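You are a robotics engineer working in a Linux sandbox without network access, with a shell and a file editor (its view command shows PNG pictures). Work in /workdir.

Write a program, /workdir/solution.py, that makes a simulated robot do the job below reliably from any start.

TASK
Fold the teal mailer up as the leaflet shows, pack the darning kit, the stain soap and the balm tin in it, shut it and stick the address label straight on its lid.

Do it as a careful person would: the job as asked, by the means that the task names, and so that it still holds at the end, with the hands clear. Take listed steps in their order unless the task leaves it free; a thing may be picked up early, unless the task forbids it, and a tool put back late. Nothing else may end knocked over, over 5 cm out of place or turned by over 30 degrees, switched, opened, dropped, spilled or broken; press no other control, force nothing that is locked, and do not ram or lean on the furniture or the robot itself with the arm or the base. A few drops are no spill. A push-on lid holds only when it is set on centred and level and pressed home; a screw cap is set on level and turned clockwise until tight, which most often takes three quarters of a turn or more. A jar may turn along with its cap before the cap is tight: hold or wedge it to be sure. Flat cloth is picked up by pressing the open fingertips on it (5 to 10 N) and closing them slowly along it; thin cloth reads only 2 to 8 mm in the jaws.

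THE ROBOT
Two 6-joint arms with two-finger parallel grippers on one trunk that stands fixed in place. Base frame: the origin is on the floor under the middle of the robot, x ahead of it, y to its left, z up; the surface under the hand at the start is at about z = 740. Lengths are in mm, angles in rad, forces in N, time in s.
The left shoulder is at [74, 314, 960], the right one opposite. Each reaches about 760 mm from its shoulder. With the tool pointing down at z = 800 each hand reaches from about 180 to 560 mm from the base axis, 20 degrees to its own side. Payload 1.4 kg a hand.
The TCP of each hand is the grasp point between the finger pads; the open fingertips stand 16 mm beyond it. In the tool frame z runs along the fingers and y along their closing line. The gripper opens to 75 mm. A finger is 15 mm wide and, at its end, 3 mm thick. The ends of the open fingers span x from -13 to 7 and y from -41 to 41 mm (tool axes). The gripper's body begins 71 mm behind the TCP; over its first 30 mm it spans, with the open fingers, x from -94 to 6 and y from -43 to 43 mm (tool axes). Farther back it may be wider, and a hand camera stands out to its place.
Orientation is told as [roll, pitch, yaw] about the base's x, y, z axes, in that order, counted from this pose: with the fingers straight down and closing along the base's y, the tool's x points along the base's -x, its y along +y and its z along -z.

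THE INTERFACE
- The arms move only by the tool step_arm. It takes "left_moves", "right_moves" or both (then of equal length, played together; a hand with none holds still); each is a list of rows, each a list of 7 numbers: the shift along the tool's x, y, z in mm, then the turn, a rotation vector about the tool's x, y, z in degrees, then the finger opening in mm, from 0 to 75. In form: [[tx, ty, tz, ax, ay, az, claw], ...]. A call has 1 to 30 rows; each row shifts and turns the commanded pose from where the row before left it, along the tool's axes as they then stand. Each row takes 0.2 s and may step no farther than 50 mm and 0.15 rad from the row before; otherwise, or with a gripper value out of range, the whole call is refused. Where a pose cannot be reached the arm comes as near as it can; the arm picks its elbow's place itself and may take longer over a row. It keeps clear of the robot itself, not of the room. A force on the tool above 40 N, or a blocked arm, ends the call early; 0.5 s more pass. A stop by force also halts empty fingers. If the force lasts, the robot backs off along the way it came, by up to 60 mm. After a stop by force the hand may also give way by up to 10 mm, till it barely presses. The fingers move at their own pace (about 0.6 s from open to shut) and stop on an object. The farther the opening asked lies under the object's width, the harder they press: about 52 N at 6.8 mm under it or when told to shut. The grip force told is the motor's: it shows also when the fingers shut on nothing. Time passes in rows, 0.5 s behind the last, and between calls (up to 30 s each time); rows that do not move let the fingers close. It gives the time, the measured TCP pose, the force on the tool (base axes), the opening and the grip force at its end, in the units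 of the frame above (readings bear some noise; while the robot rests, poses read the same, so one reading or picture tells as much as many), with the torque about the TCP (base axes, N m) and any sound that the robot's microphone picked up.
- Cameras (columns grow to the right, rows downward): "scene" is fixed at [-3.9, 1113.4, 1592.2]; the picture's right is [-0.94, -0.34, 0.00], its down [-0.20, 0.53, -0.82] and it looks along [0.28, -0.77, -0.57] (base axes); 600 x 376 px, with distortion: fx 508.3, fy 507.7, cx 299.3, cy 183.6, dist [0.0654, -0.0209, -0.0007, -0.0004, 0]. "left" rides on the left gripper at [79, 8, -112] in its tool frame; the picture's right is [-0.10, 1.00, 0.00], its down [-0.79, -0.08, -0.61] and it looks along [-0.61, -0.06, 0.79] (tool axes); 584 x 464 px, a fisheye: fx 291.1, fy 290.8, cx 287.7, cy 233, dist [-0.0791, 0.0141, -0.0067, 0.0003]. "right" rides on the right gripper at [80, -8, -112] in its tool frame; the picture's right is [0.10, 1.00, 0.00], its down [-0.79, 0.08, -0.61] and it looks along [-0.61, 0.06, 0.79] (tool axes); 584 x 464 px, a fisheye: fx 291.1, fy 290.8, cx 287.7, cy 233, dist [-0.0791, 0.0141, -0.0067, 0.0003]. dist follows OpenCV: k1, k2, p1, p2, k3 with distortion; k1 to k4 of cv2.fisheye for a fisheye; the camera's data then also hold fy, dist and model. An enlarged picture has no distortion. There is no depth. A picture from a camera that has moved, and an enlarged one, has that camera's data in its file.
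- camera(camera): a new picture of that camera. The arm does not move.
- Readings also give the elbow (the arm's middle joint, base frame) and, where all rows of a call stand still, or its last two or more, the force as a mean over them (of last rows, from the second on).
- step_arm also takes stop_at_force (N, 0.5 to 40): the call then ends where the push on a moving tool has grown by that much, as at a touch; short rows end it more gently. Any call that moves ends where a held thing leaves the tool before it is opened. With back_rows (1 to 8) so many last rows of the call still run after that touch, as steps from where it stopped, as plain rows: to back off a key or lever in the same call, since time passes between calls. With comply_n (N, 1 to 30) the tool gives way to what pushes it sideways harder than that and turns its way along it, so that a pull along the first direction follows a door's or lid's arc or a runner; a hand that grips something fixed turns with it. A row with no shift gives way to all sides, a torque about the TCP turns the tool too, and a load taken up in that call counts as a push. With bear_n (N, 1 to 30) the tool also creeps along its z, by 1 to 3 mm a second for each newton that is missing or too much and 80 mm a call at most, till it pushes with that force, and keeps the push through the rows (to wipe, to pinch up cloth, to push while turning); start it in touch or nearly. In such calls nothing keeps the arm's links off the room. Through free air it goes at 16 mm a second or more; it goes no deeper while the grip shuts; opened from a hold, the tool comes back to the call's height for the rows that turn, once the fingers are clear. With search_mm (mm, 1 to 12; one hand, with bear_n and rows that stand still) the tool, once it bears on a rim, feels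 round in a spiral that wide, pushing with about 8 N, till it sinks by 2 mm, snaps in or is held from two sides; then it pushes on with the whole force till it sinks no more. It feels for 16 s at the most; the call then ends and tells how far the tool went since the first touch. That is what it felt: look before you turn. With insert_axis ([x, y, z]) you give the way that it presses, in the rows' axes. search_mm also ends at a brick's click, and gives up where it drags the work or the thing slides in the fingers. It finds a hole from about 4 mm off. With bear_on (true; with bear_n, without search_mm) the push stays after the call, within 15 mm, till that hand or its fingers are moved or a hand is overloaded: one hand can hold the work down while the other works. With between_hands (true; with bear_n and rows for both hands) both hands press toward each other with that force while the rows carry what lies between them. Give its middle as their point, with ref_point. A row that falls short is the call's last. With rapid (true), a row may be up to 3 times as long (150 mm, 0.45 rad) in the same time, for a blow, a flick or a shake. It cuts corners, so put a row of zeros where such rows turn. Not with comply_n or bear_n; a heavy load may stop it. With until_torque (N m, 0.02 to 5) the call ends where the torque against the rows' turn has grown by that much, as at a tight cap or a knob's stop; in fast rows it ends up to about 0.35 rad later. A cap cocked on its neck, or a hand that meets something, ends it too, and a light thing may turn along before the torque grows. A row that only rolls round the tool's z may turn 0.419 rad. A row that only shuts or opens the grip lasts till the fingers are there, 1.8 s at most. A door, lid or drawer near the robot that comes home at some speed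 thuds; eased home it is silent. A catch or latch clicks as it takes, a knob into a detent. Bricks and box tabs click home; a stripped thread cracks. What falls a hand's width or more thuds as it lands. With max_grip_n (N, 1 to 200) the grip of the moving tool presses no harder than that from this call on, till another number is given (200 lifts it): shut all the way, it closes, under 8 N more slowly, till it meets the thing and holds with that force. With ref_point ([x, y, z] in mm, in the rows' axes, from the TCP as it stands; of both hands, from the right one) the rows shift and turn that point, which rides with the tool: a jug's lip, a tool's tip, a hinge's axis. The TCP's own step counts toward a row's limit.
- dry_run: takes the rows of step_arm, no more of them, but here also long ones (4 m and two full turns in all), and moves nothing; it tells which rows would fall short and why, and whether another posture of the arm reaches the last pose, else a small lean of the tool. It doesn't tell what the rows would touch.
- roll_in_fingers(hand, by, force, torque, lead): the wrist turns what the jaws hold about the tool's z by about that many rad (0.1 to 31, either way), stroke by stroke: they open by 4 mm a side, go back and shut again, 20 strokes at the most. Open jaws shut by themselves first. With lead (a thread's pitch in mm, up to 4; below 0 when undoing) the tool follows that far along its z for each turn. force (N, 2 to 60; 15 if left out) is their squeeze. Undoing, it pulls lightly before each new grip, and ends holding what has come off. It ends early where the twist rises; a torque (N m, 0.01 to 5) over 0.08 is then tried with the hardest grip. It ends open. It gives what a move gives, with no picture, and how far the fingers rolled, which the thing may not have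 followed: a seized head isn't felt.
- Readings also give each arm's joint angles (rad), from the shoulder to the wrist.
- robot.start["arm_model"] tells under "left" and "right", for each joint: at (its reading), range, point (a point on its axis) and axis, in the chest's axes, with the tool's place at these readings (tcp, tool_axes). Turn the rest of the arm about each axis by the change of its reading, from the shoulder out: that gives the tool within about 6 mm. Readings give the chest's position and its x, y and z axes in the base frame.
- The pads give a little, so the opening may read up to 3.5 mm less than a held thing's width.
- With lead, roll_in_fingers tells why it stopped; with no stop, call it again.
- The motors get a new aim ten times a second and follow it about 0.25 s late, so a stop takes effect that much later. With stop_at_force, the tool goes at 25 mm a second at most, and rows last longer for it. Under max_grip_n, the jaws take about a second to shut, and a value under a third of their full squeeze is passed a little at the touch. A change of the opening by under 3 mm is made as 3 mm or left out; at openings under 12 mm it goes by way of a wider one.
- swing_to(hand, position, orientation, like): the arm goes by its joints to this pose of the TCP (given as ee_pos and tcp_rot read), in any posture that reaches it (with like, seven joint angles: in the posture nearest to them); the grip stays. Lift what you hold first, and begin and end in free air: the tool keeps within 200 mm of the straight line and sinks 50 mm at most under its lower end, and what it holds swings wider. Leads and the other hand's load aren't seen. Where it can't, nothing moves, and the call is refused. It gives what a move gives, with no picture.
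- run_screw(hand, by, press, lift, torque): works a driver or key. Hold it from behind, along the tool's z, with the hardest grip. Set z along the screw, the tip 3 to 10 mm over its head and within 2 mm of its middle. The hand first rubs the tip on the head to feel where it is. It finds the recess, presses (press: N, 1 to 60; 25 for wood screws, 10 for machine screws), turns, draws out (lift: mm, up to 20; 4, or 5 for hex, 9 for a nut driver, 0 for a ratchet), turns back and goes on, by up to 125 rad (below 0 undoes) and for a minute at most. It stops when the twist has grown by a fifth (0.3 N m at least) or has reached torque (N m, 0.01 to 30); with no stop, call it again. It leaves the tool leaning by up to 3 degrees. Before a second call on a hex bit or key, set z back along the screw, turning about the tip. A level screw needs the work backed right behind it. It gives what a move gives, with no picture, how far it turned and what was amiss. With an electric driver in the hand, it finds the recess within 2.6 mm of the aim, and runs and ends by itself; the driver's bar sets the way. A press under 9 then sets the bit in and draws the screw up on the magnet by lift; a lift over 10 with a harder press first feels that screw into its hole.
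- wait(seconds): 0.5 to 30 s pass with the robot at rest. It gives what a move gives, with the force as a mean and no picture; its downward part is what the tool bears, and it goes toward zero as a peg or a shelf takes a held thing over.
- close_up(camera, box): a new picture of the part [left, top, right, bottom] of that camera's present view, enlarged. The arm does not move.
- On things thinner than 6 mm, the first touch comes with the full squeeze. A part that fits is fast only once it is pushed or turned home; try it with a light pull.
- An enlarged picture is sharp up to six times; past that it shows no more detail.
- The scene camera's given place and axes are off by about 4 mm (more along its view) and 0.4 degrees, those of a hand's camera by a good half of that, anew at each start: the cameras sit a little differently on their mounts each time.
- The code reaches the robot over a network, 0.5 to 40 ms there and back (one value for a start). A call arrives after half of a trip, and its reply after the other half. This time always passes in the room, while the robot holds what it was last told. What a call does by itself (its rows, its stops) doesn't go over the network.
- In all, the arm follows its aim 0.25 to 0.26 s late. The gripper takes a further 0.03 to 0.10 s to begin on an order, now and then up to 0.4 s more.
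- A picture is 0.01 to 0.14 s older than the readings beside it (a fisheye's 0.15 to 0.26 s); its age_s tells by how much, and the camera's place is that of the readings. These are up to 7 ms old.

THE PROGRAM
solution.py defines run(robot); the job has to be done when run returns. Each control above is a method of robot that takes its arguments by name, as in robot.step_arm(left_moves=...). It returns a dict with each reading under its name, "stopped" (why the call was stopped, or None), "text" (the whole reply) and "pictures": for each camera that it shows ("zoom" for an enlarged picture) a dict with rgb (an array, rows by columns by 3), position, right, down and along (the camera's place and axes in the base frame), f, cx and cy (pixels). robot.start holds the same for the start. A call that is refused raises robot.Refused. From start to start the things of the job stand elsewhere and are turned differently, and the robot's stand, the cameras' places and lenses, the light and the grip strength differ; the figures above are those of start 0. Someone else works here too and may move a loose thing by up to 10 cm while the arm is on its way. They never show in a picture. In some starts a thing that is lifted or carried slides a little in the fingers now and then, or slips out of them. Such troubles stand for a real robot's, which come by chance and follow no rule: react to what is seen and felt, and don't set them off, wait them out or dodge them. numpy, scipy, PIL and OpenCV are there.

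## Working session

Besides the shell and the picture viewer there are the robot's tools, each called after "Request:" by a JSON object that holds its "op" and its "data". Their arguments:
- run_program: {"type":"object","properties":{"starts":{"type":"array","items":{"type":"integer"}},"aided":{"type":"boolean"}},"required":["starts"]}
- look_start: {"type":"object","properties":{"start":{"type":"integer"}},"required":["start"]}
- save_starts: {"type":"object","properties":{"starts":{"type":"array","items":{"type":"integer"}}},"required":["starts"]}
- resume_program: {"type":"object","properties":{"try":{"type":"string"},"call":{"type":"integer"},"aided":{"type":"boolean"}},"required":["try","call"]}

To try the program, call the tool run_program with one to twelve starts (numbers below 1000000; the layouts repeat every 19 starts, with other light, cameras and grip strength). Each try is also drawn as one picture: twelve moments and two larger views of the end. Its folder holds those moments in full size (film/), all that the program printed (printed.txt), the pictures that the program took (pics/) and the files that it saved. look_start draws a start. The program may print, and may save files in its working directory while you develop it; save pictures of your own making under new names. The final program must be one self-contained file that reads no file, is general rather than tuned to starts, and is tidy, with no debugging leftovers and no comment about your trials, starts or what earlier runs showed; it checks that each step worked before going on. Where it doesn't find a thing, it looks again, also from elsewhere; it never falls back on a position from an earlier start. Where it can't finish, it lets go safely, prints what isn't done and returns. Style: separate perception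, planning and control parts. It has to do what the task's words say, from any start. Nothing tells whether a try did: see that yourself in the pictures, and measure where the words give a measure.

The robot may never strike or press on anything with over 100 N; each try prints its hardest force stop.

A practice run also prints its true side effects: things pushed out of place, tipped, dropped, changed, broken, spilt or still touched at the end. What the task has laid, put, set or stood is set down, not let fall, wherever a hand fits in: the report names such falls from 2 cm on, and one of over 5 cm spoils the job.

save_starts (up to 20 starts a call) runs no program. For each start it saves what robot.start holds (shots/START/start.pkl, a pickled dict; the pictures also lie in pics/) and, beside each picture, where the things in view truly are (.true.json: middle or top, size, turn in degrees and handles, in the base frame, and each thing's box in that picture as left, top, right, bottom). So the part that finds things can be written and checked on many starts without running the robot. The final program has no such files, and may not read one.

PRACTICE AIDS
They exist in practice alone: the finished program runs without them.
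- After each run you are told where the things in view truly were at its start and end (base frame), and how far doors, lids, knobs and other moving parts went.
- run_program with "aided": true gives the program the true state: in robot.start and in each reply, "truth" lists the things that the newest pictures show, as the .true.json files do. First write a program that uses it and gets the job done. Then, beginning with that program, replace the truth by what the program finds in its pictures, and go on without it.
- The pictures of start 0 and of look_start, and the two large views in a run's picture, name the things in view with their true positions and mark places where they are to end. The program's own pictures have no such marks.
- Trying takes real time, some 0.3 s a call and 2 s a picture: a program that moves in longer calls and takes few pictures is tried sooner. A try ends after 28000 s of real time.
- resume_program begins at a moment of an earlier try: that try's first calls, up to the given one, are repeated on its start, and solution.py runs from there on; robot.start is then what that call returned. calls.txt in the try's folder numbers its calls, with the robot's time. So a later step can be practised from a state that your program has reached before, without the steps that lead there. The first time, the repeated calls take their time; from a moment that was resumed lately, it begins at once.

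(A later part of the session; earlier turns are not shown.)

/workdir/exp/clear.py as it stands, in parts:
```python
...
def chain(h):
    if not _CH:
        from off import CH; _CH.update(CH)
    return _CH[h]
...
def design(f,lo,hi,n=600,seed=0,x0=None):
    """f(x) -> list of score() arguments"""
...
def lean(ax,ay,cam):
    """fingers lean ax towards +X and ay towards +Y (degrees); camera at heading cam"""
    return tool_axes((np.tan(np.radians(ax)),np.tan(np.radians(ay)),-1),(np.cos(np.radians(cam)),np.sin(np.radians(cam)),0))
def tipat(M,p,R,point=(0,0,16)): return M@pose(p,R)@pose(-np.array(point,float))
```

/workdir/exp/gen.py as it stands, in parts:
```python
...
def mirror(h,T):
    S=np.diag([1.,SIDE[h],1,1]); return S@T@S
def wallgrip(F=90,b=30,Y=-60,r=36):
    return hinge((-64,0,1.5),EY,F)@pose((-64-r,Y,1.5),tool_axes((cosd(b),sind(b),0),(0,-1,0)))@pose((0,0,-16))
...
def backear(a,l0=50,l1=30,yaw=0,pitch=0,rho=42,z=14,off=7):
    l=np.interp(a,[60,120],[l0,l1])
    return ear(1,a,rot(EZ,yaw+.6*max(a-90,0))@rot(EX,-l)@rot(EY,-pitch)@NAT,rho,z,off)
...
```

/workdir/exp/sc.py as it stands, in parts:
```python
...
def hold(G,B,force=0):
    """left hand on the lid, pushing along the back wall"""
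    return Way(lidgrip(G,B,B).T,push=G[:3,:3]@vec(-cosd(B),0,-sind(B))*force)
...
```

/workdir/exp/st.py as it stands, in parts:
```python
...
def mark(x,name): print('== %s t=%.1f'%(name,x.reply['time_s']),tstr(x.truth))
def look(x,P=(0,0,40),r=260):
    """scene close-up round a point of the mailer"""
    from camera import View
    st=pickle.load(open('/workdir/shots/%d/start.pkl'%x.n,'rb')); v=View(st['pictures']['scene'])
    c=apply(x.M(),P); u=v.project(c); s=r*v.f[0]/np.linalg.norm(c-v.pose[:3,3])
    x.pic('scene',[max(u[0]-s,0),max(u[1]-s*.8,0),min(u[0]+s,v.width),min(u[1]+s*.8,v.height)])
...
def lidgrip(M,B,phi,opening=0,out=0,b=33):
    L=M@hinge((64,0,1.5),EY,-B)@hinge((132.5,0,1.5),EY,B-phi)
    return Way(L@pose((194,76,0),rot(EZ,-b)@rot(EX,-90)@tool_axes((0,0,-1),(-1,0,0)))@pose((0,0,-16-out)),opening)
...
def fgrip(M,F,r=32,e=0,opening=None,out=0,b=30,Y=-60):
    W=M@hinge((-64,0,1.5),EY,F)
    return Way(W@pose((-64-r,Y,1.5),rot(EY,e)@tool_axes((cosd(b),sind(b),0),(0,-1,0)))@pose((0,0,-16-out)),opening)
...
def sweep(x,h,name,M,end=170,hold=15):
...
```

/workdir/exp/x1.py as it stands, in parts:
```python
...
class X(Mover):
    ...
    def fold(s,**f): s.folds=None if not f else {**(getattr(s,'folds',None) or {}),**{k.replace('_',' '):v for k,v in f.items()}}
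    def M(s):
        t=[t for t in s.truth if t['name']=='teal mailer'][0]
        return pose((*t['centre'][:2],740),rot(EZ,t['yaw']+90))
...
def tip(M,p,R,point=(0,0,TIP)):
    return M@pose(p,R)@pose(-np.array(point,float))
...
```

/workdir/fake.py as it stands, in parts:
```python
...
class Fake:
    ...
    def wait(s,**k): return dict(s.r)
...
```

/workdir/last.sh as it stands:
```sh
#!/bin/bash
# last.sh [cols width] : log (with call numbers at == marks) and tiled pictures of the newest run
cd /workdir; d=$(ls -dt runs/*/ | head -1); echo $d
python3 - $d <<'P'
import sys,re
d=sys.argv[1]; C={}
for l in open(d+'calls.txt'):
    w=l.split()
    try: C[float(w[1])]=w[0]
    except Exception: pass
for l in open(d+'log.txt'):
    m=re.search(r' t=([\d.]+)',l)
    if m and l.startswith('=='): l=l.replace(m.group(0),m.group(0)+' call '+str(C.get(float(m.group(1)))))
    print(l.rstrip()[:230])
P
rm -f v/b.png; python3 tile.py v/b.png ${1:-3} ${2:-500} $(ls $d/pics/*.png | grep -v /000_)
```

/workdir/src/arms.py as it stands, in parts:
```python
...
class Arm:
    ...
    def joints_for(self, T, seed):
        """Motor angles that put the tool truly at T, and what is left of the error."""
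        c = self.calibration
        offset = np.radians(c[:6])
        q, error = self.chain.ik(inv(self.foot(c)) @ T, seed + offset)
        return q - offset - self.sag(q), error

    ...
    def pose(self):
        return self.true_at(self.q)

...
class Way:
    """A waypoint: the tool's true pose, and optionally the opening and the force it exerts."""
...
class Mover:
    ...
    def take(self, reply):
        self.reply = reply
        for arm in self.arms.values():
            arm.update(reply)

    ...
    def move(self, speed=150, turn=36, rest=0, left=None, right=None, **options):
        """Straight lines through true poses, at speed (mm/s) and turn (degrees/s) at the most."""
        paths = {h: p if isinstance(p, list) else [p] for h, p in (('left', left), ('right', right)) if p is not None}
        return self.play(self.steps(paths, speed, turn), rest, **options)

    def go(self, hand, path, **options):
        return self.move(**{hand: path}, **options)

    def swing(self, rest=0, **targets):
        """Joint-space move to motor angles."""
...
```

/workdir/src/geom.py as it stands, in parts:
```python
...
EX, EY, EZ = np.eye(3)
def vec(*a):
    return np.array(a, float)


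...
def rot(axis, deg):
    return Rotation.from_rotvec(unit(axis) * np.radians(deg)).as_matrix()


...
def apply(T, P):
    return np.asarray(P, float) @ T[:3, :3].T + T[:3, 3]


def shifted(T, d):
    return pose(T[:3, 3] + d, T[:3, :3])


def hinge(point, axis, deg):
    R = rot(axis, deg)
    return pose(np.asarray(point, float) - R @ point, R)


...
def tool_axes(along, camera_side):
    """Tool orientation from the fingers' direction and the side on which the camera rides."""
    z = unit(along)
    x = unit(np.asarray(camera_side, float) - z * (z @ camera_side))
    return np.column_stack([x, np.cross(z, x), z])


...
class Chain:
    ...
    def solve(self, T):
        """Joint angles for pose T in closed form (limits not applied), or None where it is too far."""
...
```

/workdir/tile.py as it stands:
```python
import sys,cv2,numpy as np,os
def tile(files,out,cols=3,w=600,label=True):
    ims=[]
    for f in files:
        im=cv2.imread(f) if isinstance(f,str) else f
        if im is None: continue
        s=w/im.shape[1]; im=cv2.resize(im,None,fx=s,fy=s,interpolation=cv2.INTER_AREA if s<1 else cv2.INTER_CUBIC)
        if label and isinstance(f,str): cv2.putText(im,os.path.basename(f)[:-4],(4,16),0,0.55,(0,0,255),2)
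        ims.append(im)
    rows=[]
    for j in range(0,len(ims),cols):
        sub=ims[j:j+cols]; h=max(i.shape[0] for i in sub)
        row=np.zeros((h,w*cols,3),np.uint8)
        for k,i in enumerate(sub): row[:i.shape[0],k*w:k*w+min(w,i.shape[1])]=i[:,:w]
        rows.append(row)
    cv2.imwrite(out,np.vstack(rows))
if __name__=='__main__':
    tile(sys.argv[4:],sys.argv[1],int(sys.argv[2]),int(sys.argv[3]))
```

Request:
{"op": "resume_program", "data": {"try": "038_start9", "call": 31, "aided": true}}

```text
start 9: the program ran to its end; ended at 123 s after 10 calls; force stops 0; side effects: care parcel lid is still touched; care parcel left dust is still touched; picture: runs/056_start9/film.png
truly, at the start (base frame, mm): teal mailer middle [436.0, 37.0, 741.0], turned -104.0 degrees; darning kit middle [434.0, 381.0, 748.0], turned -53.0 degrees; teal mailer inside top [440.0, 36.0, 743.0], turned -104.0 degrees; stain soap middle [655.0, 276.0, 748.0], turned -172.0 degrees; balm tin middle [629.0, 367.0, 748.0], turned 85.0 degrees; address label middle [432.0, -355.0, 815.0], turned -90.0 degrees; teal mailer left front ear middle [373.0, 185.0, 741.0], turned to -0.0 degrees (shut 90.0, open 0.0); label feeder middle [470.0, -354.0, 777.0], turned -90.0 degrees; teal mailer left wall top middle [478.0, 207.0, 741.0], turned to 0.0 degrees (shut 90.0, open 0.0); teal mailer left inner wall middle [486.0, 243.0, 741.0], turned to 0.0 degrees (shut 90.0, open 0.0); teal mailer left outer wall middle [469.0, 171.0, 741.0], turned to 0.0 degrees (shut 90.0, open 0.0); teal mailer front wall middle [341.0, 60.0, 741.0], turned to 0.0 degrees (shut 90.0, open 0.0); teal mailer right inner wall middle [385.0, -168.0, 741.0], turned to 0.0 degrees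 (shut 90.0, open 0.0); teal mailer left back ear middle [560.0, 139.0, 741.0], turned to 0.0 degrees (shut 90.0, open 0.0); teal mailer right wall top middle [394.0, -133.0, 741.0], turned to 0.0 degrees (shut 90.0, open 0.0); teal mailer right front ear middle [311.0, -65.0, 741.0], turned to -0.0 degrees (shut 90.0, open 0.0)
truly, at the end (base frame, mm): teal mailer middle [423.0, 3.0, 743.0], turned -53.0 degrees; darning kit middle [434.0, 381.0, 748.0], turned -53.0 degrees; teal mailer inside top [427.0, 6.0, 744.0], turned -53.0 degrees; stain soap middle [655.0, 276.0, 748.0], turned -172.0 degrees; balm tin middle [629.0, 367.0, 748.0], turned 85.0 degrees; address label middle [432.0, -355.0, 815.0], turned -90.0 degrees; teal mailer left lid wing middle [437.0, 163.0, 865.0], turned to -2.6 degrees (shut 90.0, open 0.0); teal mailer lid middle [507.0, 69.0, 866.0], turned to 4.2 degrees (shut 90.0, open 0.0); teal mailer right front ear middle [432.0, -142.0, 778.0], turned to -43.2 degrees (shut 90.0, open 0.0); teal mailer front wall middle [374.0, -34.0, 776.0], turned to 94.2 degrees (shut 90.0, open 0.0); teal mailer left back ear middle [405.0, 152.0, 772.0], turned to 0.3 degrees (shut 90.0, open 0.0); teal mailer tuck flap middle [528.0, 86.0, 955.0], turned to 0.0 degrees (shut 90.0, open 0.0); teal mailer back wall middle [484.0, 50.0, 775.0], turned to 68.9 degrees (shut 90.0, open 0.0); teal mailer right outer wall middle [507.0, -106.0, 744.0], turned to -0.0 degrees (shut 90.0, open 0.0); teal mailer left outer wall middle [340.0, 113.0, 741.0], turned to 0.7 degrees (shut 90.0, open 0.0); teal mailer right wall top middle [530.0, -136.0, 745.0], turned to 0.8 degrees (shut 90.0, open 0.0)
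truly, parts that move: teal mailer left front ear turns from 90 (shut) to 0 (open) degrees: -0 at the start, -77.2 to -0 on the way, -77.2 at the end; teal mailer left wall top turns from 90 (shut) to 0 (open) degrees: 0 at the start, 0 to 0.4 on the way, 0.4 at the end; teal mailer left inner wall turns from 90 (shut) to 0 (open) degrees: 0 at the start, 0 to 0 on the way, 0 at the end; teal mailer left outer wall turns from 90 (shut) to 0 (open) degrees: 0 at the start, 0 to 0.7 on the way, 0.7 at the end; teal mailer front wall turns from 90 (shut) to 0 (open) degrees: 0 at the start, 0 to 162.2 on the way, 94.2 at the end; teal mailer right inner wall turns from 90 (shut) to 0 (open) degrees: 0 at the start, 0 to 0 on the way, 0 at the end; teal mailer left back ear turns from 90 (shut) to 0 (open) degrees: 0 at the start, 0 to 0.3 on the way, 0.3 at the end; teal mailer right wall top turns from 90 (shut) to 0 (open) degrees: 0 at the start, 0 to 0.8 on the way, 0.8 at the end
```

```bash
cd /workdir && ./last.sh 2 600
```

```text
runs/056_start9/
front tip [-13.6 -50.8  32.9] err [-1.9  4.2 -8.3] F [-5.9  1.7  7.2] w24.0 | [429.0, 4.0, 741.0] 40 t0 B=69.9 F=136.2 L=3.1 lbe=0.3 lw=-5.4 rbe=-1.2 rfe=-1.9 rt=0.8
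front 13 tip [-12.8 -51.1  30.6] err [-3.1  3.9 -8.4] F [-6.1  2.  11.2] w23.8 | [429.0, 4.0, 741.0] 40 t0 B=69.9 F=139.4 L=3.1 lbe=0.3 lw=-5.4 rbe=-1.2 rfe=-6.3 rt=0.8
front 18 tip [-11.3 -51.   27.3] err [-4.6  4.  -7.7] F [-5.5  1.8 17.1] w23.8 | [429.0, 4.0, 741.0] 40 t0 B=69.9 F=143.1 L=3.1 lbe=0.3 lw=-5.4 rbe=-1.2 rfe=-13 rt=0.8
front 23 tip [-10.2 -51.   24.3] err [-5.9  4.  -6.7] F [-5.9  1.8 23.3] w23.9 | [429.0, 4.0, 741.0] 40 t0 B=69.9 F=146.5 L=3.1 lbe=0.3 lw=-5.4 rbe=-1.2 rfe=-21.3 rt=0.8
front 28 tip [-10.7 -51.   20.4] err [-8.6  4.  -6.2] F [-2.6  1.8 28.6] w24.1 | [429.0, 4.0, 741.0] 40 t0 B=69.9 F=149.3 L=3.1 lbe=0.3 lw=-5.4 rbe=-1.2 rfe=-28.7 rt=0.8
held tip [ -5.6 -51.2  13.1] err [ -3.8   3.9 -13.5] F [-1.3  1.6 26.6] w25.3 | [429.0, 4.0, 741.0] 40 t0 B=69.8 F=162.2 L=3.1 lbe=0.3 lfe=-77.2 lw=-5.4 rbe=-1.2 rfe=-77.2 rt=0.8
== front done t=122.7 call 41 [423.0, 3.0, 743.0] 37 t1 B=68.9 F=94.2 L=4.2 lbe=0.3 lo=0.7 lt=0.4 lw=-2.6 rfe=-43.2 rt=0.8
```

View /workdir/v/b.png

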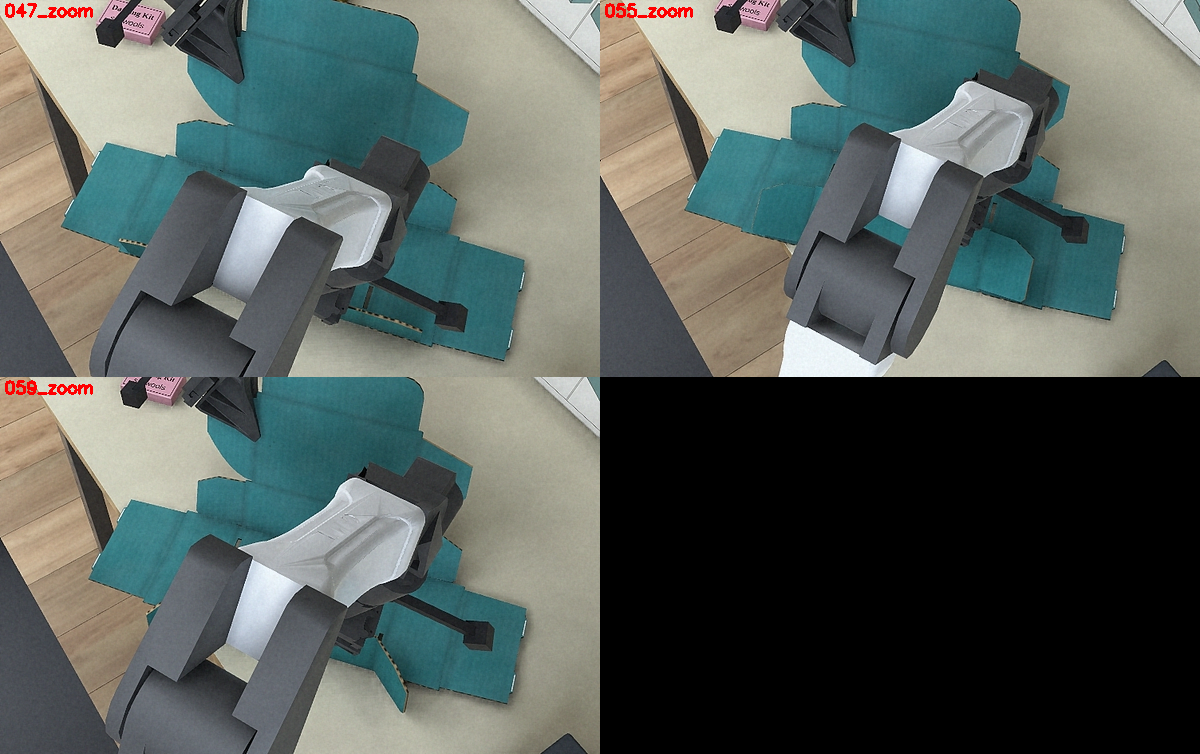

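```bash
cd /workdir; for r in 049 050 051 052 053; do echo "--- $r"; cut -c1-230 runs/${r}_start9/log.txt; done; cat runs/029_start9/log.txt | cut -c1-200; cat runs/029_start9/calls.txt | tail -15
```

```text
--- 049
pinch tip [-72.7 -55.9  43.4] err [-1.3  9.5 12.4] F [-2.8  1.3  6.5] w3.1 | [424.0, 5.0, 741.0] 38 t0 B=70 F=75.1 L=3 lbe=0.3 lw=-3.2 rbe=-1.2 rfe=1.1 ro=0.4 rt=0.8
hold tip [-42.1 -66.1  42.4] err [21.7 -0.1 10.7] F [ 0.7 -2.9 11.8] w4.3 | [447.0, 51.0, 741.0] 8 t0 B=70.9 F=76.7 lw=2.3 rbe=-1.2 rfe=1.1 rt=0.4
== placed t=113.1 [447.0, 51.0, 741.0] 8 t0 B=70.9 F=76.7 lw=2.3 rbe=-1.2 rfe=1.1 rt=0.4
--- 050
pinch tip [-69.  -66.4  32.2] err [ 0.2 -0.4  1.1] F [ 0.3 -0.3  0.6] w2.2 | [422.0, 3.0, 743.0] 37 t1 B=68.8 F=80.1 L=4.2 lbe=0.3 lw=-2 rbe=-1.2 rfe=-1.1 rt=0.8
hold tip [-58.6 -69.7  29.6] err [ 6.2 -3.5 -1.8] F [ 1.3 -0.9  7.9] w2.2 | [406.0, 58.0, 741.0] 5 t0 F=86.6 lbe=0.3 lt=0.3 lw=-0.3 rbe=-1.2 rfe=-1.1 ri=0.6 rt=0.7
== placed t=133.0 [406.0, 58.0, 741.0] 5 t0 F=86.6 lbe=0.3 lt=0.3 lw=-0.3 rbe=-1.2 rfe=-1.1 ri=0.6 rt=0.7
--- 051
pinch tip [-69.  -66.4  32.2] err [ 0.2 -0.4  1.1] F [ 0.3 -0.3  0.6] w2.2 | [422.0, 3.0, 743.0] 37 t1 B=68.8 F=80.1 L=4.2 lbe=0.3 lw=-2 rbe=-1.2 rfe=-1.1 rt=0.8
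hold tip [-58.7 -71.1  29.7] err [ 6.  -4.9 -1.7] F [2.6 0.  7.7] w2.2 | [407.0, 57.0, 742.0] 10 t0 F=86.6 lbe=0.3 lt=0.3 lw=-0.3 rbe=-1.2 rfe=-1.1 ri=0.6 rt=0.7
== placed t=133.1 [407.0, 57.0, 742.0] 10 t0 F=86.6 lbe=0.3 lt=0.3 lw=-0.3 rbe=-1.2 rfe=-1.1 ri=0.6 rt=0.7
pinch tip [82.  86.8 53.8] err [1.  0.8 0. ] F [-0.   0.4  0.6] w2.4 | [407.0, 57.0, 741.0] 10 t0 B=71.9 F=86.5 L=-0.4 lbe=0.6 lt=0.3 lw=-0.3 rfe=-1.1 rt=0.7
upright tip [66.8 87.9 54.2] err [ 0.9  1.9 -2.3] F [ 0.2  0.8 14.6] w2.4 | [407.0, 57.0, 741.0] 10 t0 B=87.4 F=86.4 L=-0.4 lbe=0.8 lt=0.3 lw=-0.3 rfe=-1.1 rt=0.7
== back held t=142.7 [407.0, 57.0, 741.0] 10 t0 B=87.4 F=86.4 L=-0.4 lbe=0.8 lt=0.3 lw=-0.3 rfe=-1.1 rt=0.7
front ear tip [-45.7 -97.8   9.2] err [  0.5 -35.2  -3.8] F [ -1.9 -12.5   7.3] w0.0 | [423.0, 64.0, 745.0] 14 t2 B=88.1 F=116.3 L=-0.4 lbe=-1.4 lo=2.2 lt=0.6 lw=-0.3 rfe=20.2 ro=-8.7 rt=6.2
== front ear t=164.5 [423.0, 64.0, 745.0] 14 t2 B=88.2 L=-0.4 lbe=-1.3 lo=1.8 lt=0.7 lw=-0.3 rfe=9.3 ri=1.2 ro=-2.1 rt=1.1
back ear tip [  48.  -101.7    9.1] err [  2.  -38.8  -4.5] F [-3.6 -9.4  2.9] w0.0 | [425.0, 65.0, 744.0] 15 t2 B=88.1 lbe=-2.3 lo=1.6 lt=0.7 lw=-0.3 rbe=100 rfe=9.3 ri=1.2 ro=-2.1 rt=0.9
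== back ear t=184.0 [422.0, 67.0, 745.0] 13 t2 B=88.2 lbe=-0.3 lo=1.9 lt=0.7 lw=-0.3 rbe=58.2 ri=1.2 ro=-2.1 rt=0.9 rw=-1.5
--- 052
pinch tip [-67.9  66.3  32.3] err [1.3 0.3 1.3] F [-0.5  0.2  0.5] w2.2 | [421.0, 3.0, 742.0] 36 t0 B=69.8 F=79.8 L=0.7 lbe=0.3 lfe=-1.1 lo=0.4 lt=0.4 lw=-0.3 rfe=-1.1
hold tip [-58.8  58.3  32. ] err [ 4.8 -7.5  0.4] F [-1.8 -3.3 12.5] w2.2 | [402.0, 48.0, 744.0] 8 t2 B=70.1 F=88.6 lbe=0.3 lfe=-1.1 lo=1.5 lt=0.4 rfe=-1.1 ri=0.5 rt=0.6
== held t=139.2 [402.0, 48.0, 744.0] 8 t2 B=70.1 F=88.6 lbe=0.3 lfe=-1.1 lo=1.5 lt=0.4 rfe=-1.1 ri=0.5 rt=0.6
front ear tip [-39.8 -64.4  11.6] err [ 6.3 -3.  -2.4] F [ 2.7 -0.5 -0.8] w0.0 | [401.0, 48.0, 744.0] 8 t1 B=70.1 F=88.6 lfe=-1.1 lo=1.3 lt=0.4 rbe=-1.2 rfe=153.9 ri=0.5 rt=0.6
== front ear t=157.3 [401.0, 49.0, 743.0] 7 t1 F=88.6 lbe=0.3 lfe=-1.1 lo=1 lt=0.4 rbe=-1.2 rfe=90.6 ri=0.5 rt=0.6
back ear tip [ 40.5 -65.1  10.5] err [-5.5 -3.7 -3.3] F [-3.1 -2.1  0.6] w0.0 | [404.0, 55.0, 743.0] 9 t1 B=72.8 F=88.9 lfe=-1.1 lo=0.8 lt=0.4 rbe=132.5 rfe=108.1 rt=0.6 rw=1.3
== back ear t=177.1 [403.0, 55.0, 742.0] 8 t0 F=88.8 lfe=-1.1 lo=0.7 lt=0.4 rbe=78.2 rfe=90.6 ri=0.5 rt=0.6 rw=1.3
pinch tip [82.6 86.7 55.2] err [1.6 0.8 1.4] F [0.1 0.1 0.8] w2.4 | [404.0, 55.0, 742.0] 8 t0 B=72 lo=0.5 lw=-0.3 rbe=78.1 rfe=90.5 ri=0.5 rt=0.6
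upright tip [67.3 87.6 55.4] err [ 1.4  1.6 -1.1] F [-0.5  0.5 16.8] w2.4 | [405.0, 54.0, 743.0] 9 t1 B=87 lo=0.7 lt=0.4 lw=-0.3 rbe=78.1 ri=0.5 rt=0.6 rw=1.3
== back held t=191.7 [405.0, 54.0, 743.0] 9 t1 B=87 lo=0.7 lt=0.4 lw=-0.3 rbe=78.1 ri=0.5 rt=0.6 rw=1.3
--- 053
rolled tip [62.6 98.6 70.2] err [1.5 0.3 1.1] F [-0.5  0.2  2.7] w2.4 | [406.0, 55.0, 770.0] 9 t10 B=91.7 li=3.2 lo=2.1 lt=4.9 lw=-0.3 ri=0.5 rt=0.6
height 66.5
under tip [  -5.  -175.5   60.5] err [-0.9  0.2 -2.1] F [ 0.8 -0.3 -0.4] w75.0 | [406.0, 55.0, 770.0] 9 t10 B=91.7 lo=2.1 lt=4.9 lw=-0.3 rbe=78.1 rfe=90.5 ri=0.5 rt=0.6
back tip [59.9 87.4 55.5] err [-1.   1.5 -1.3] F [-0.   1.  14.5] w2.4 | [404.0, 51.0, 745.0] 10 t2 B=90.1 lo=2 lt=1.2 lw=-0.3 rbe=78.7 rfe=90.5 ri=8.4 ro=12.2 rt=9.4
== presented t=201.1 [404.0, 51.0, 745.0] 10 t2 B=90.1 lo=2 lt=1.2 lw=-0.3 rbe=78.7 rfe=90.5 ri=8.4 ro=12.2 rt=9.4
raised tip [-31.2 -63.9 126.8] err [0.  4.2 1.1] F [-1.7 -1.8 -0.7] w75.0 | [403.0, 52.0, 745.0] 9 t2 B=89.8 lo=1.9 lt=1.2 lw=0.8 rfe=90.5 ri=4.7 ro=87.3 rt=5.5 rw=1.3
== raised t=208.0 [403.0, 52.0, 745.0] 9 t2 B=89.9 lfe=-1.1 li=1.3 lo=1.9 lt=1.2 lw=0.8 ri=1.4 rt=1.3
roll tip [ -18.5 -199.4   70.2] err [1.4 0.9 3.5] F [ 0.2 -0.5  1.4] w0.0 | [404.0, 52.0, 745.0] 9 t2 B=90 lo=1.9 lt=1.2 lw=0.8 rfe=90.5 ri=1.4 ro=39.6 rt=1.3
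roll tip [-21.4 -96.2 123.9] err [-1.5  6.6  1.2] F [-2.2 -1.9 -0.9] w0.0 | [404.0, 52.0, 745.0] 9 t2 B=90.1 lo=1.8 lt=1.2 lw=0.8 rfe=90.5 ri=3.6 ro=90.3 rt=4.4 rw=1.3
roll tip [-22.1 -58.3  96.3] err [-1.9 -0.7 -3.4] F [-1.8 -3.1  1.6] w0.0 | [403.0, 52.0, 745.0] 9 t2 B=90.1 F=80.1 lbe=0.4 lo=1.8 lw=0.8 rbe=90 rfe=92.9 ri=13.5 ro=90.4 rt=52.7
roll tip [-22.3 -77.3  88.3] err [-2.1 10.3 -2.5] F [-0.2  0.4  1.9] w70.0 | [403.0, 52.0, 744.0] 9 t2 B=90.2 lbe=0.5 lo=1.7 lw=0.8 rbe=89.6 rfe=94.2 ri=12.4 ro=89.7 rt=65.9 rw=1.3
roll tip [-23.2 -82.3  68. ] err [-3.   0.4 -1.7] F [-0.5  0.   3.3] w67.0 | [403.0, 52.0, 741.0] 9 t0 B=90.4 F=80.9 lo=0.7 lw=0.8 rbe=89.4 rfe=90.5 ri=24.9 ro=86.8 rt=75
roll tip [-21.9 -89.6  45.6] err [-1.8 -5.3  1.6] F [0.8 1.  3.5] w49.6 | [403.0, 52.0, 742.0] 9 t0 B=90.4 F=81.2 lo=0.7 lw=0.8 rbe=89.5 rfe=91.2 ri=63.1 ro=88.9 rt=68.4
roll tip [-19.2 -94.9  34.1] err [ 0.7 -5.   5.4] F [-0.5  0.8  4. ] w28.6 | [403.0, 52.0, 742.0] 9 t0 B=90.4 F=82 lo=0.7 lw=0.8 rbe=89.5 rfe=90.1 ri=88.8 ro=89.2 rt=67.1
   STOP stopped in row 3 (right hand): the held thing left the tool; the commanded pose is now the measured one []
roll tip [ -18.  -101.2   32.4] err [ 3.5  0.  10.2] F [-0.4 -0.5 -0.4] w10.4 | [404.0, 51.0, 742.0] 9 t0 B=90 F=82.7 lo=0.7 lw=0.8 rbe=89.6 rfe=90.1 ri=111.2 ro=90 rt=67.1
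roll tip [ -17.9 -101.    32.5] err [ 3.6  0.2 10.3] F [-0.7 -0.8  0.8] w8.5 | [404.0, 52.0, 742.0] 9 t0 B=90.5 F=83.1 lo=0.6 lw=0.8 rbe=89.9 rfe=90 ri=113.2 ro=90.3 rt=66.8
== pinched t=225.8 [404.0, 52.0, 742.0] 9 t0 B=90.5 F=83.1 lo=0.6 lw=0.8 rbe=89.9 rfe=90 ri=113.2 ro=90.3 rt=66.8
down tip [ -20.  -101.5   30.4] err [ 1.6 -0.3  8.2] F [ 1.   0.3 15. ] w8.4 | [404.0, 52.0, 742.0] 9 t0 B=90.5 F=83.2 lo=0.6 lw=0.8 rbe=89.9 rfe=89.9 ri=113.4 ro=90.3 rt=66.6
    []
== open t=235.3 [404.0, 52.0, 742.0] 9 t0 B=90.5 F=82.8 lo=0.6 lw=0.8 rbe=89.5 rfe=89.3 ri=97.1 ro=88.7 rt=59
grip tip [ 35.4  80.  128.3] err [5.  4.  1.5] F [2.1 2.9 1.7] w2.5 | [351.0, -2.0, 741.0] 10 t0 B=101 L=9.6 lw=5.6 rbe=1.3 ro=0.5 rt=0.8
over tip [-40.2  76.2  79.5] err [1.5 0.2 2.8] F [0.9 0.3 4.5] w2.3 | [432.0, 5.0, 742.0] -10 t0 B=137.6 F=1 L=13.1 lbe=-3.3 lfe=1.2 lw=1.7 ri=0.6
held tip [-41.3  76.5  78.1] err [0.4 0.5 1.4] F [0.5 0.2 3.1] w2.3 | [432.0, 5.0, 741.0] -10 t0 B=139.4 F=1 L=11.1 lbe=-7 lfe=1.2 lw=1.6 ri=0.6
up tip [ 40.8  75.2 130.6] err [-0.  -0.8  1.3] F [-3.3 -1.3  0.7] w2.3 | [434.0, 5.0, 742.0] -10 t0 B=100.5 L=2.4 lbe=-1.2 lo=0.6 lw=1.9 rfe=1.1 ri=0.6 rt=0.8
== back done t=76.3 [434.0, 5.0, 742.0] -10 t0 B=100.5 L=2.4 lbe=-1.2 lo=0.6 lw=1.9 rfe=1.1 ri=0.6 rt=0.8
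tipped tip [155.5  74.9  99.4] err [-0.5 -1.1  5.6] F [-4.8  0.5  1.2] w2.3 | [434.0, 0.0, 764.0] 28 t18 B=64.7 L=-0.4 lo=1.5 lw=1.2 rfe=1.1
under tip [-112.7  -50.5    3.4] err [ 1.2 -0.5  0.4] F [-1.2 -0.3  1.5] w0.0 | [434.0, 0.0, 763.0] 28 t18 B=64.7 F=1 L=-0.4 lfe=1.4 lo=1.2 lw=1 rfe=1.1
== leans t=88.1 [432.0, 0.0, 752.0] 29 t9 F=1 L=0.9 lfe=1.3 lw=5.7 rfe=1.1 rt=0.6
press tip [12.9 27.9 34.2] err [  7.8 -25.6  31. ] F [-2.8  5.5 26.3] w1.4 | [552.0, -54.0, 742.0] 68 t1 B=142.4 L=-74.7 lbe=-10.6 lfe=0.5 lo=0.5 lw=-22.6
19 28.8 s step_arm
20 34.9 s step_arm
21 37.0 s step_arm
22 38.5 s step_arm
23 43.1 s step_arm
24 43.1 s close_up
25 73.6 s wait
26 76.3 s step_arm
27 81.9 s step_arm
28 84.2 s step_arm
29 88.1 s step_arm
30 88.1 s close_up
31 89.7 s step_arm
32 91.5 s step_arm
33 94.0 s step_arm
```

```bash
cd /workdir && cat > t.py <<'E'
import sys; sys.path.insert(0,'/workdir/exp')
import os; os.makedirs('/tmp/fake',exist_ok=True); os.chdir('/tmp/fake')
from sh import *
from clear import *
def f(v):
    ax,ay,cam,Y=v; out=[]
    G=pose((432,5,740),rot(EZ,-10))
    for B in (138,160):
        p=apply(hinge((64,0,1.5),EY,-B),(64+56,Y,0))
        out.append((G,{'back':B,'lid':3},{'left':(lidgrip(G,B,B+3).T,0),'right':(tipat(G,p,lean(ax,ay,cam)),0)},('back',('left','lid'),('left','left wing'),('left','tuck'),('right','lid'))))
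    return out
for s in range(3): design(f,[-15,-10,90,-80],[15,30,300,-20],n=300,seed=s)
E
python3 t.py
```

```text
[1.31, 27.4, 261.33, -79.84] [(13, 'left/left wing'), (-25, 'left j4')]
[0.35, 28.02, 120.27, -23.08] [(13, 'left/left wing'), (-25, 'left j4')]
[-7.15, 1.94, 260.99, -74.49] [(13, 'left/left wing'), (-25, 'left j4')]
```

```bash
cd /workdir && cat > t.py <<'E'
import sys; sys.path.insert(0,'/workdir/exp')
import os; os.makedirs('/tmp/fake',exist_ok=True); os.chdir('/tmp/fake')
from sh import *
from clear import *
def f(v):
    ax,ay,cam,Y,gx,gy,gh=v; out=[]
    G=pose((gx,gy,740),rot(EZ,gh))
    for B,phi in ((138,145),(158,PHI)):
        p=apply(hinge((64,0,1.5),EY,-B),(64+56,Y,0))
        out.append((G,{'back':B,'lid':phi-B},{'left':(lidgrip(G,B,phi).T,0),'right':(tipat(G,p,lean(ax,ay,cam)),0)},('back',('left','lid'),('left','left wing'),('left','tuck'),('right','lid'))))
    return out
for PHI in (148,155):
  for s in range(3): design(f,[-15,-10,90,-80,380,-40,-30],[15,30,300,-20,440,60,20],n=400,seed=s)
E
python3 t.py
```

```text
[0.38, 30.0, 244.09, -24.89, 401.34, -32.64, -26.48] [(13, 'left/left wing'), (13, 'left/left wing')]
[6.76, 26.04, 182.39, -53.86, 393.47, 24.56, -18.42] [(13, 'left/left wing'), (13, 'left/left wing')]
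[-3.48, -3.56, 127.15, -34.15, 426.61, 60.0, -12.55] [(13, 'left/left wing'), (13, 'left/left wing')]
[2.92, 26.0, 257.13, -24.89, 404.12, -32.64, -26.49] [(13, 'left/left wing'), (13, 'left/left wing')]
[1.27, 14.86, 167.06, -46.2, 415.52, -29.25, -25.65] [(13, 'left/left wing'), (13, 'left/left wing')]
[4.38, 13.43, 228.54, -29.12, 435.92, 7.4, -20.2] [(13, 'left/left wing'), (13, 'left/left wing')]
```

```bash
cd /workdir && cat > exp/sk.py <<'E'
from sh import *
def k_back(x,G=pose((425,5,740),rot(EZ,-20)),end=154,force=24,hold_s=12):
    x.goal=G; x.go('left',[Way(lidgrip(G,125,132).T,push=(0,0,0)),lidgrip(G,141,148),Way(push=(0,0,-3))],speed=60,turn=20,rest=2); x.say('over','left',G)
    look(x,(0,0,60)); M=x.M(); R=lean(3,12,215); x.fold(back=138,lid=8)
    def p(B,off=0,r=56): return tipat(M,apply(hinge((64,0,1.5),EY,-B),(64+r,-40,-off)),R)
    x.go('right',[Way(tip(M,(40,-170,130),R),0),p(138,50),p(138,6)],rest=1); x.say('above','right',M); x.fold()
    for B,f in ((141,8),(146,16),(150,22),(end,force)):
        x.move(right=Way(p(B),push=M[:3,:3]@vec(-.25,0,-1)*f),left=Way(lidgrip(M,B,min(B+4,155)).T,push=(0,0,-2)),speed=50,rest=3); x.say('back %d'%f,'right',M)
    for i in range(3):
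        x.take(x.robot.wait(seconds=hold_s/3)); x.say('held','right',M)
    look(x,(0,0,60))
    x.go('right',[Way(p(146),push=(0,0,0)),p(138,10),p(138,50),tip(M,(40,-170,130),R)],rest=1); x.say('off','left',M)
    x.go('left',[Way(lidgrip(M,120,125).T,push=(0,0,0)),lidgrip(M,100,102)],rest=2); x.say('up','left',M); mark(x,'back done')
E
cat > solution.py <<'E'
import sys; sys.path.insert(0,'/workdir/exp')
from sk import *
def run(robot):
    x=X(robot)
    if FAKE:
        x.goal=G=pose((432,5,740),rot(EZ,-10)); x.move(left=tip(G,(0,250,150),tool_axes((0,-1,-.8),(-1,0,0))),right=tip(G,(0,-250,100),tool_axes((.8,.4,-1),(0,-1,0)))); x.go('left',[lidgrip(G,100,100),lidgrip(G,141,150)])
    k_back(x)
    A=x['left'].aim; x.go('left',[lidgrip(x.M(),90,90),Way(opening=60)],rest=3); look(x,(0,0,60)); mark(x,'free')
E
python3 fake.py
```

```text
FAIL Trouble('the left hand cannot reach [439. 261. 916.] [-0.1  0.9  1.   1.6  0.9 -0.3]') [('solution.py', 6)]
```

```bash
cd /workdir && cat >> exp/x1.py <<'E'
def jump(x,**P):
    f=getattr(x,'folds',None); x.folds=None
    x.swing(**{h:x[h].joints_for(T,x[h].chain.solve(T))[0] for h,T in P.items()}); x.folds=f
E
cat > solution.py <<'E'
import sys; sys.path.insert(0,'/workdir/exp')
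from sk import *
def run(robot):
    x=X(robot)
    if FAKE:
        x.goal=G=pose((432,5,740),rot(EZ,-10)); jump(x,left=lidgrip(G,141,150).T,right=tip(G,(0,-250,100),tool_axes((.8,.4,-1),(0,-1,0))))
    k_back(x)
    A=x['left'].aim; x.go('left',[lidgrip(x.M(),90,90),Way(opening=60)],rest=3); look(x,(0,0,60)); mark(x,'free')
E
python3 fake.py
```

```text
[('k_back', 6)] {'left finger/lid': -8.0, 'left finger/tuck': -4.0, 'left finger/left wing': -7.0}
FAIL Trouble('the left hand cannot reach [517.  67. 880.] [ 0.2  1.5 -0.1  1.9  0.6 -1.7]') [('solution.py', 8)]
```

```bash
cd /workdir && python3 - <<'E'
s=open('exp/sk.py').read()
s=s.replace("""x.go('left',[Way(lidgrip(M,120,125).T,push=(0,0,0)),lidgrip(M,100,102)],rest=2); x.say('up','left',M)""","""x.goal=G=pose((405,10,740),rot(EZ,25)); x.go('left',[Way(lidgrip(M,125,130).T,push=(0,0,0)),lidgrip(G,102,104)],rest=2,speed=80,turn=25); x.say('up','left',G)""")
open('exp/sk.py','w').write(s)
E
sed -i 's/lidgrip(x.M(),90,90)/lidgrip(x.goal,90,90)/' solution.py; python3 fake.py
```

```text
[('k_back', 6)] {'left finger/lid': -8.0, 'left finger/tuck': -4.0, 'left finger/left wing': -7.0}
ok 13 calls 29 s
```

Request:
{"op": "resume_program", "data": {"try": "029_start9", "call": 23, "aided": true}}

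```text
start 9: the program ran to its end; ended at 82 s after 15 calls; force stops 0; side effects: none; picture: runs/057_start9/film.png
truly, at the start (base frame, mm): teal mailer middle [436.0, 37.0, 741.0], turned -104.0 degrees; darning kit middle [434.0, 381.0, 748.0], turned -53.0 degrees; teal mailer inside top [440.0, 36.0, 743.0], turned -104.0 degrees; stain soap middle [655.0, 276.0, 748.0], turned -172.0 degrees; balm tin middle [629.0, 367.0, 748.0], turned 85.0 degrees; address label middle [432.0, -355.0, 815.0], turned -90.0 degrees; teal mailer left front ear middle [373.0, 185.0, 741.0], turned to -0.0 degrees (shut 90.0, open 0.0); label feeder middle [470.0, -354.0, 777.0], turned -90.0 degrees; teal mailer left wall top middle [478.0, 207.0, 741.0], turned to 0.0 degrees (shut 90.0, open 0.0); teal mailer left inner wall middle [486.0, 243.0, 741.0], turned to 0.0 degrees (shut 90.0, open 0.0); teal mailer left outer wall middle [469.0, 171.0, 741.0], turned to 0.0 degrees (shut 90.0, open 0.0); teal mailer front wall middle [341.0, 60.0, 741.0], turned to 0.0 degrees (shut 90.0, open 0.0); teal mailer right inner wall middle [385.0, -168.0, 741.0], turned to 0.0 degrees (shut 90.0, open 0.0); teal mailer left back ear middle [560.0, 139.0, 741.0], turned to 0.0 degrees (shut 90.0, open 0.0); teal mailer right wall top middle [394.0, -133.0, 741.0], turned to 0.0 degrees (shut 90.0, open 0.0); teal mailer right front ear middle [311.0, -65.0, 741.0], turned to -0.0 degrees (shut 90.0, open 0.0)
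truly, at the end (base frame, mm): teal mailer middle [419.0, 1.0, 741.0], turned -66.0 degrees; darning kit middle [434.0, 381.0, 748.0], turned -53.0 degrees; teal mailer inside top [423.0, 2.0, 743.0], turned -66.0 degrees; stain soap middle [655.0, 276.0, 748.0], turned -172.0 degrees; balm tin middle [629.0, 367.0, 748.0], turned 85.0 degrees; address label middle [432.0, -355.0, 815.0], turned -90.0 degrees; teal mailer left lid wing middle [419.0, 129.0, 872.0], turned to 5.3 degrees (shut 90.0, open 0.0); teal mailer lid middle [468.0, 22.0, 872.0], turned to -0.1 degrees (shut 90.0, open 0.0); teal mailer left back ear middle [445.0, 144.0, 776.0], turned to -44.1 degrees (shut 90.0, open 0.0); teal mailer tuck flap middle [461.0, 19.0, 964.0], turned to 0.0 degrees (shut 90.0, open 0.0); teal mailer right front ear middle [383.0, -156.0, 743.0], turned to 1.0 degrees (shut 90.0, open 0.0); teal mailer right lid wing middle [515.0, -85.0, 872.0], turned to 0.1 degrees (shut 90.0, open 0.0); teal mailer back wall middle [475.0, 25.0, 776.0], turned to 94.8 degrees (shut 90.0, open 0.0); teal mailer left outer wall middle [364.0, 127.0, 742.0], turned to 0.3 degrees (shut 90.0, open 0.0); teal mailer left wall top middle [349.0, 161.0, 742.0], turned to 0.1 degrees (shut 90.0, open 0.0); teal mailer right wall top middle [490.0, -159.0, 742.0], turned to 0.5 degrees (shut 90.0, open 0.0)
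truly, parts that move: teal mailer left front ear turns from 90 (shut) to 0 (open) degrees: -0 at the start, -0 to 1.2 on the way, 1.2 at the end; teal mailer left wall top turns from 90 (shut) to 0 (open) degrees: 0 at the start, 0 to 0.1 on the way, 0.1 at the end; teal mailer left inner wall turns from 90 (shut) to 0 (open) degrees: 0 at the start, 0 to 0 on the way, -0 at the end; teal mailer left outer wall turns from 90 (shut) to 0 (open) degrees: 0 at the start, -0.1 to 1.4 on the way, 0.3 at the end; teal mailer front wall turns from 90 (shut) to 0 (open) degrees: 0 at the start, 0 to 1.3 on the way, 1.1 at the end; teal mailer right inner wall turns from 90 (shut) to 0 (open) degrees: 0 at the start, 0 to 0.6 on the way, 0.6 at the end; teal mailer left back ear turns from 90 (shut) to 0 (open) degrees: 0 at the start, -77.6 to 0.1 on the way, -44.1 at the end; teal mailer right wall top turns from 90 (shut) to 0 (open) degrees: 0 at the start, 0 to 0.8 on the way, 0.5 at the end
```

```bash
cd /workdir && ./last.sh 3 450
```

```text
runs/057_start9/
over tip [-36.3  76.6  81.9] err [4.1 0.5 3.4] F [1.3 0.3 3.5] w2.3 | [424.0, -6.0, 742.0] -21 t0 F=1.3 L=11.1 lbe=-3.5 lfe=1.2 lw=0.8 ri=0.6 rt=0.8
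above tip [ 26.6 -41.3  41.7] err [-0.6 -1.2 -2.8] F [ 1.3  3.2 -0.1] w0.0 | [424.0, -5.0, 741.0] -21 t0 B=138.4 L=10.3 lbe=-5.4 lfe=1.2 lw=0.7 rbe=-5.4
back 8 tip [ 23.8 -42.3  36.8] err [ 2.5 -2.1 -1. ] F [ 3.6 -0.   8.1] w0.0 | [424.0, -6.0, 741.0] -21 t0 B=141.5 L=4.1 lbe=-10.8 lfe=1.2 lw=1.3 rbe=-10.8
back 16 tip [ 19.1 -44.5  32.2] err [ 0.7 -4.2 -1.8] F [ 5.3  0.9 15.8] w0.0 | [424.0, -7.0, 741.0] -21 t0 B=146 L=3.7 lbe=-20.4 lfe=1.2 lw=1.3 rbe=-20.4
back 22 tip [ 15.1 -46.7  26.8] err [-1.  -6.3 -3.9] F [ 5.5  0.2 20.3] w0.0 | [424.0, -7.0, 741.0] -21 t0 B=149.5 L=4.3 lbe=-29.2 lfe=1.2 lw=1.3 rbe=-29.2
back 24 tip [ 13.  -47.3  24.6] err [-1.2 -6.8 -2.7] F [ 5.5 -0.6 22.1] w0.0 | [424.0, -7.0, 741.0] -21 t0 B=152 L=3.5 lbe=-38.9 lfe=1.2 lw=1.1 rbe=-38.9
held tip [  9.2 -47.4  16.3] err [ -4.9  -6.8 -11. ] F [ 5.8  1.  19.8] w0.0 | [424.0, -7.0, 741.0] -21 t0 B=161.6 L=-8.3 lbe=-75.6 lfe=1.2 lw=1.3 rbe=-75.6
held tip [  9.  -47.5  16.1] err [ -4.9  -6.9 -11.2] F [ 6.2  1.1 18.7] w0.0 | [424.0, -7.0, 741.0] -21 t0 B=161.9 L=-8.6 lbe=-77 lfe=1.2 lw=1.3 rbe=-77
held tip [  9.  -47.5  15.9] err [ -5.   -6.9 -11.4] F [ 6.2  0.9 18.9] w0.0 | [423.0, -7.0, 741.0] -21 t0 B=162 L=-8.7 lbe=-77.6 lfe=1.2 lw=1.3 rbe=-77.6
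off tip [-52.7  81.   58.2] err [-0.2  4.8 -0.6] F [-1.2  1.4  2. ] w2.3 | [424.0, -10.0, 741.0] -22 t0 F=1.1 L=0.3 lbe=-60.8 lfe=1.2 lw=1 rbe=-60.8
up tip [ 39.9  74.6 130.1] err [ 3.4 -1.4  1.5] F [ 1.7 -0.1  0.5] w2.3 | [420.0, 2.0, 744.0] 23 t1 B=105 L=0.5 lbe=-44.1 lo=1.4 lw=2.2 rfe=1.1 rt=0.8
== back done t=78.8 call 36 [420.0, 2.0, 744.0] 23 t1 B=105 L=0.5 lbe=-44.1 lo=1.4 lw=2.2 rfe=1.1 rt=0.8
== free t=81.6 call 38 [419.0, 1.0, 741.0] 24 t0 B=94.8 lbe=-44.1 lo=0.3 lw=5.3 rfe=1 rt=0.5
```

View /workdir/v/b.png

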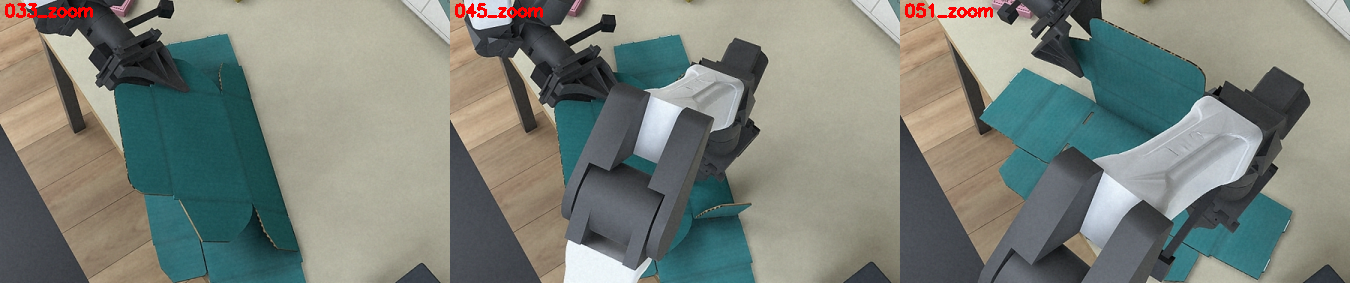

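```bash
cd /workdir; cat >> exp/sk.py <<'E'
def k_front(x,G=pose((400,10,740),rot(EZ,33)),B=88,G2=pose((400,10,740),rot(EZ,-6))):
    x.goal=G; Mt=G@hinge((64,0,0),EY,32)
    x.move(left=[lidgrip(G,B+4,B+4)]+[lidgrip(G@hinge((64,0,0),EY,t),B,B) for t in (12,22,32)],rest=2,speed=80,turn=20); x.say('tipped','left',G)
    x.go('right',[fgrip(Mt,0,30,18,75,70,Y=-66),fgrip(Mt,0,30,18,Y=-66)],rest=1)
    x.go('right',fgrip(Mt,0,30,18,0,Y=-66),rest=2); x.say('pinch','right',G)
    S=((20,40),(8,65),(0,88))
    x.move(right=[fgrip(G@hinge((64,0,0),EY,t),F,30,Y=-66) for t,F in S]+[Way(push=(0,0,-8))],left=[hold(G@hinge((64,0,0),EY,t),B) for t,F in S]+[hold(G,B,4)],rest=2,turn=25)
    x.say('down','right',G); look(x,(0,0,60)); mark(x,'front 88')
    A=x['left'].aim; x.go('left',[Way(push=(0,0,0)),Way(opening=50),A@pose((0,0,-100))])
    x.goal=G=G2; x.go('left',Way(tip(G,(0,280,170),lean(10,-30,150)),0))
    x.go('right',[Way(G@wallgrip(90,r=30,Y=-66),push=(0,0,-2)),Way(push=(0,0,-14))],speed=60,turn=20,rest=2); x.say('hold','right',G); look(x,(0,0,40),200); mark(x,'held')
def k_backear(x,h,hold=8,end=170):
    M=x.M(); x.fold(back=92,front=90,**{h+' back ear':-44})
    def e(a,**k): return M@mirror(h,backear(a,52,28,0,15,**k))
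    def p(X,Y,z): return M@mirror(h,tipat(np.eye(4),(X,Y,z),rot(EX,-52)@rot(EY,-15)@NAT))
    x.go(h,[Way(p(60,230,60),0),p(138,190,25),p(135,135,12)],rest=1); x.say('behind',h,M); x.fold()
    for P in ([p(100,138,12),p(72,143,12)],[e(15,z=12)],[e(35,z=12)],[e(a) for a in (50,75,100)],[e(a) for a in (125,145,end)]):
        x.go(h,P,speed=70,rest=2); x.say('back ear',h,M)
    x.take(x.robot.wait(seconds=hold))
    x.go(h,[e(135),e(110),e(85),e(70,off=15),e(70,rho=60,off=70,z=70)],speed=100,rest=2); look(x,(0,0,40),200); mark(x,'back ear')
E
cat > solution.py <<'E'
import sys; sys.path.insert(0,'/workdir/exp')
from sk import *
def run(robot):
    x=X(robot)
    if FAKE:
        x.goal=G=pose((405,10,740),rot(EZ,25)); jump(x,left=lidgrip(G,102,104).T,right=tip(pose((425,5,740),rot(EZ,-20)),(40,-170,130),lean(3,12,215)))
    k_front(x)
    x.fold(back=92,front=90,left_back_ear=-44); sweep(x,'left','front',x.M(),165,8)
    k_backear(x,'left')
E
python3 fake.py
```

```text
[('sweep', 144)] {'right finger/front': -2.0}
[('k_backear', 29)] {'right finger/front': -2.0}
[('k_backear', 31)] {'arms cam-finger': 25.0}
ok 22 calls 50 s
```

```bash
cd /workdir && python3 - <<'E'
s=open('exp/sk.py').read()
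s=s.replace("""    x.go('right',[fgrip(Mt,0,30,18,75,70,Y=-66),fgrip(Mt,0,30,18,Y=-66)],rest=1)
""","""    x.goal=Mt; x.fold(back=B,left_back_ear=-44,right_back_ear=-44)
    x.go('right',[shifted(fgrip(Mt,0,30,18,75,70,Y=-66).T,(0,-30,50)),fgrip(Mt,0,30,18,75,70,Y=-66),fgrip(Mt,0,30,18,Y=-66)],rest=1); x.fold(); x.goal=G
""")
open('exp/sk.py','w').write(s)
E
python3 fake.py
```

```text
FAIL Trouble('the right hand cannot reach [ 361. -175.  932.] [ 0.1 -0.1  2.3  0.6  0.8 -2.1]') [('solution.py', 7), ('sk.py', 18)]
```

```bash
cd /workdir && cat > t.py <<'E'
import sys; sys.path.insert(0,'/workdir/exp')
import os; os.makedirs('/tmp/fake',exist_ok=True); os.chdir('/tmp/fake')
from sk import *
from clear import *
np.set_printoptions(precision=2)
G=pose((400,10,740),rot(EZ,33)); Mt=G@hinge((64,0,0),EY,32); c=chain('right')
print=builtins.print
print(c.range.T)
for T in (tip(pose((425,5,740),rot(EZ,-20)),(40,-170,130),lean(3,12,215)),tip(pose((425,5,740),rot(EZ,-20)),(40,-170,130),lean(3,12,180)),fgrip(Mt,0,30,18,75,70,Y=-66).T,fgrip(Mt,0,30,18,Y=-66).T,fgrip(G,88,30,Y=-66).T): print(T[:3,3],T[:3,2],T[:3,0],c.solve(T))
E
python3 t.py
```

```text
[[-2.58 -1.54  0.03 -1.54  0.03 -2.06]
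 [ 3.02  2.06  3.05  1.54  3.11  2.06]]
[ 402.54 -171.27  885.63] [ 0.12  0.18 -0.98] [-0.96 -0.23 -0.16] [0.29 0.42 1.69 0.87 1.43 0.05]
[ 402.54 -171.27  885.63] [ 0.12  0.18 -0.98] [-0.93  0.35 -0.05] [0.23 0.4  1.74 0.85 1.42 0.59]
[ 361.18 -145.18  882.05] [ 0.19  0.72 -0.66] [ 0.74 -0.55 -0.38] [ 0.25 -0.06  2.5   0.2   0.86 -1.91]
[374.8  -94.6  835.61] [ 0.19  0.72 -0.66] [ 0.74 -0.55 -0.38] [ 0.41  0.19  2.51 -0.17  0.95 -1.72]
[385.34 -87.75 785.33] [-0.25  0.44 -0.87] [ 0.49 -0.72 -0.5 ] [ 0.46  0.65  1.77  0.75  1.05 -1.7 ]
```

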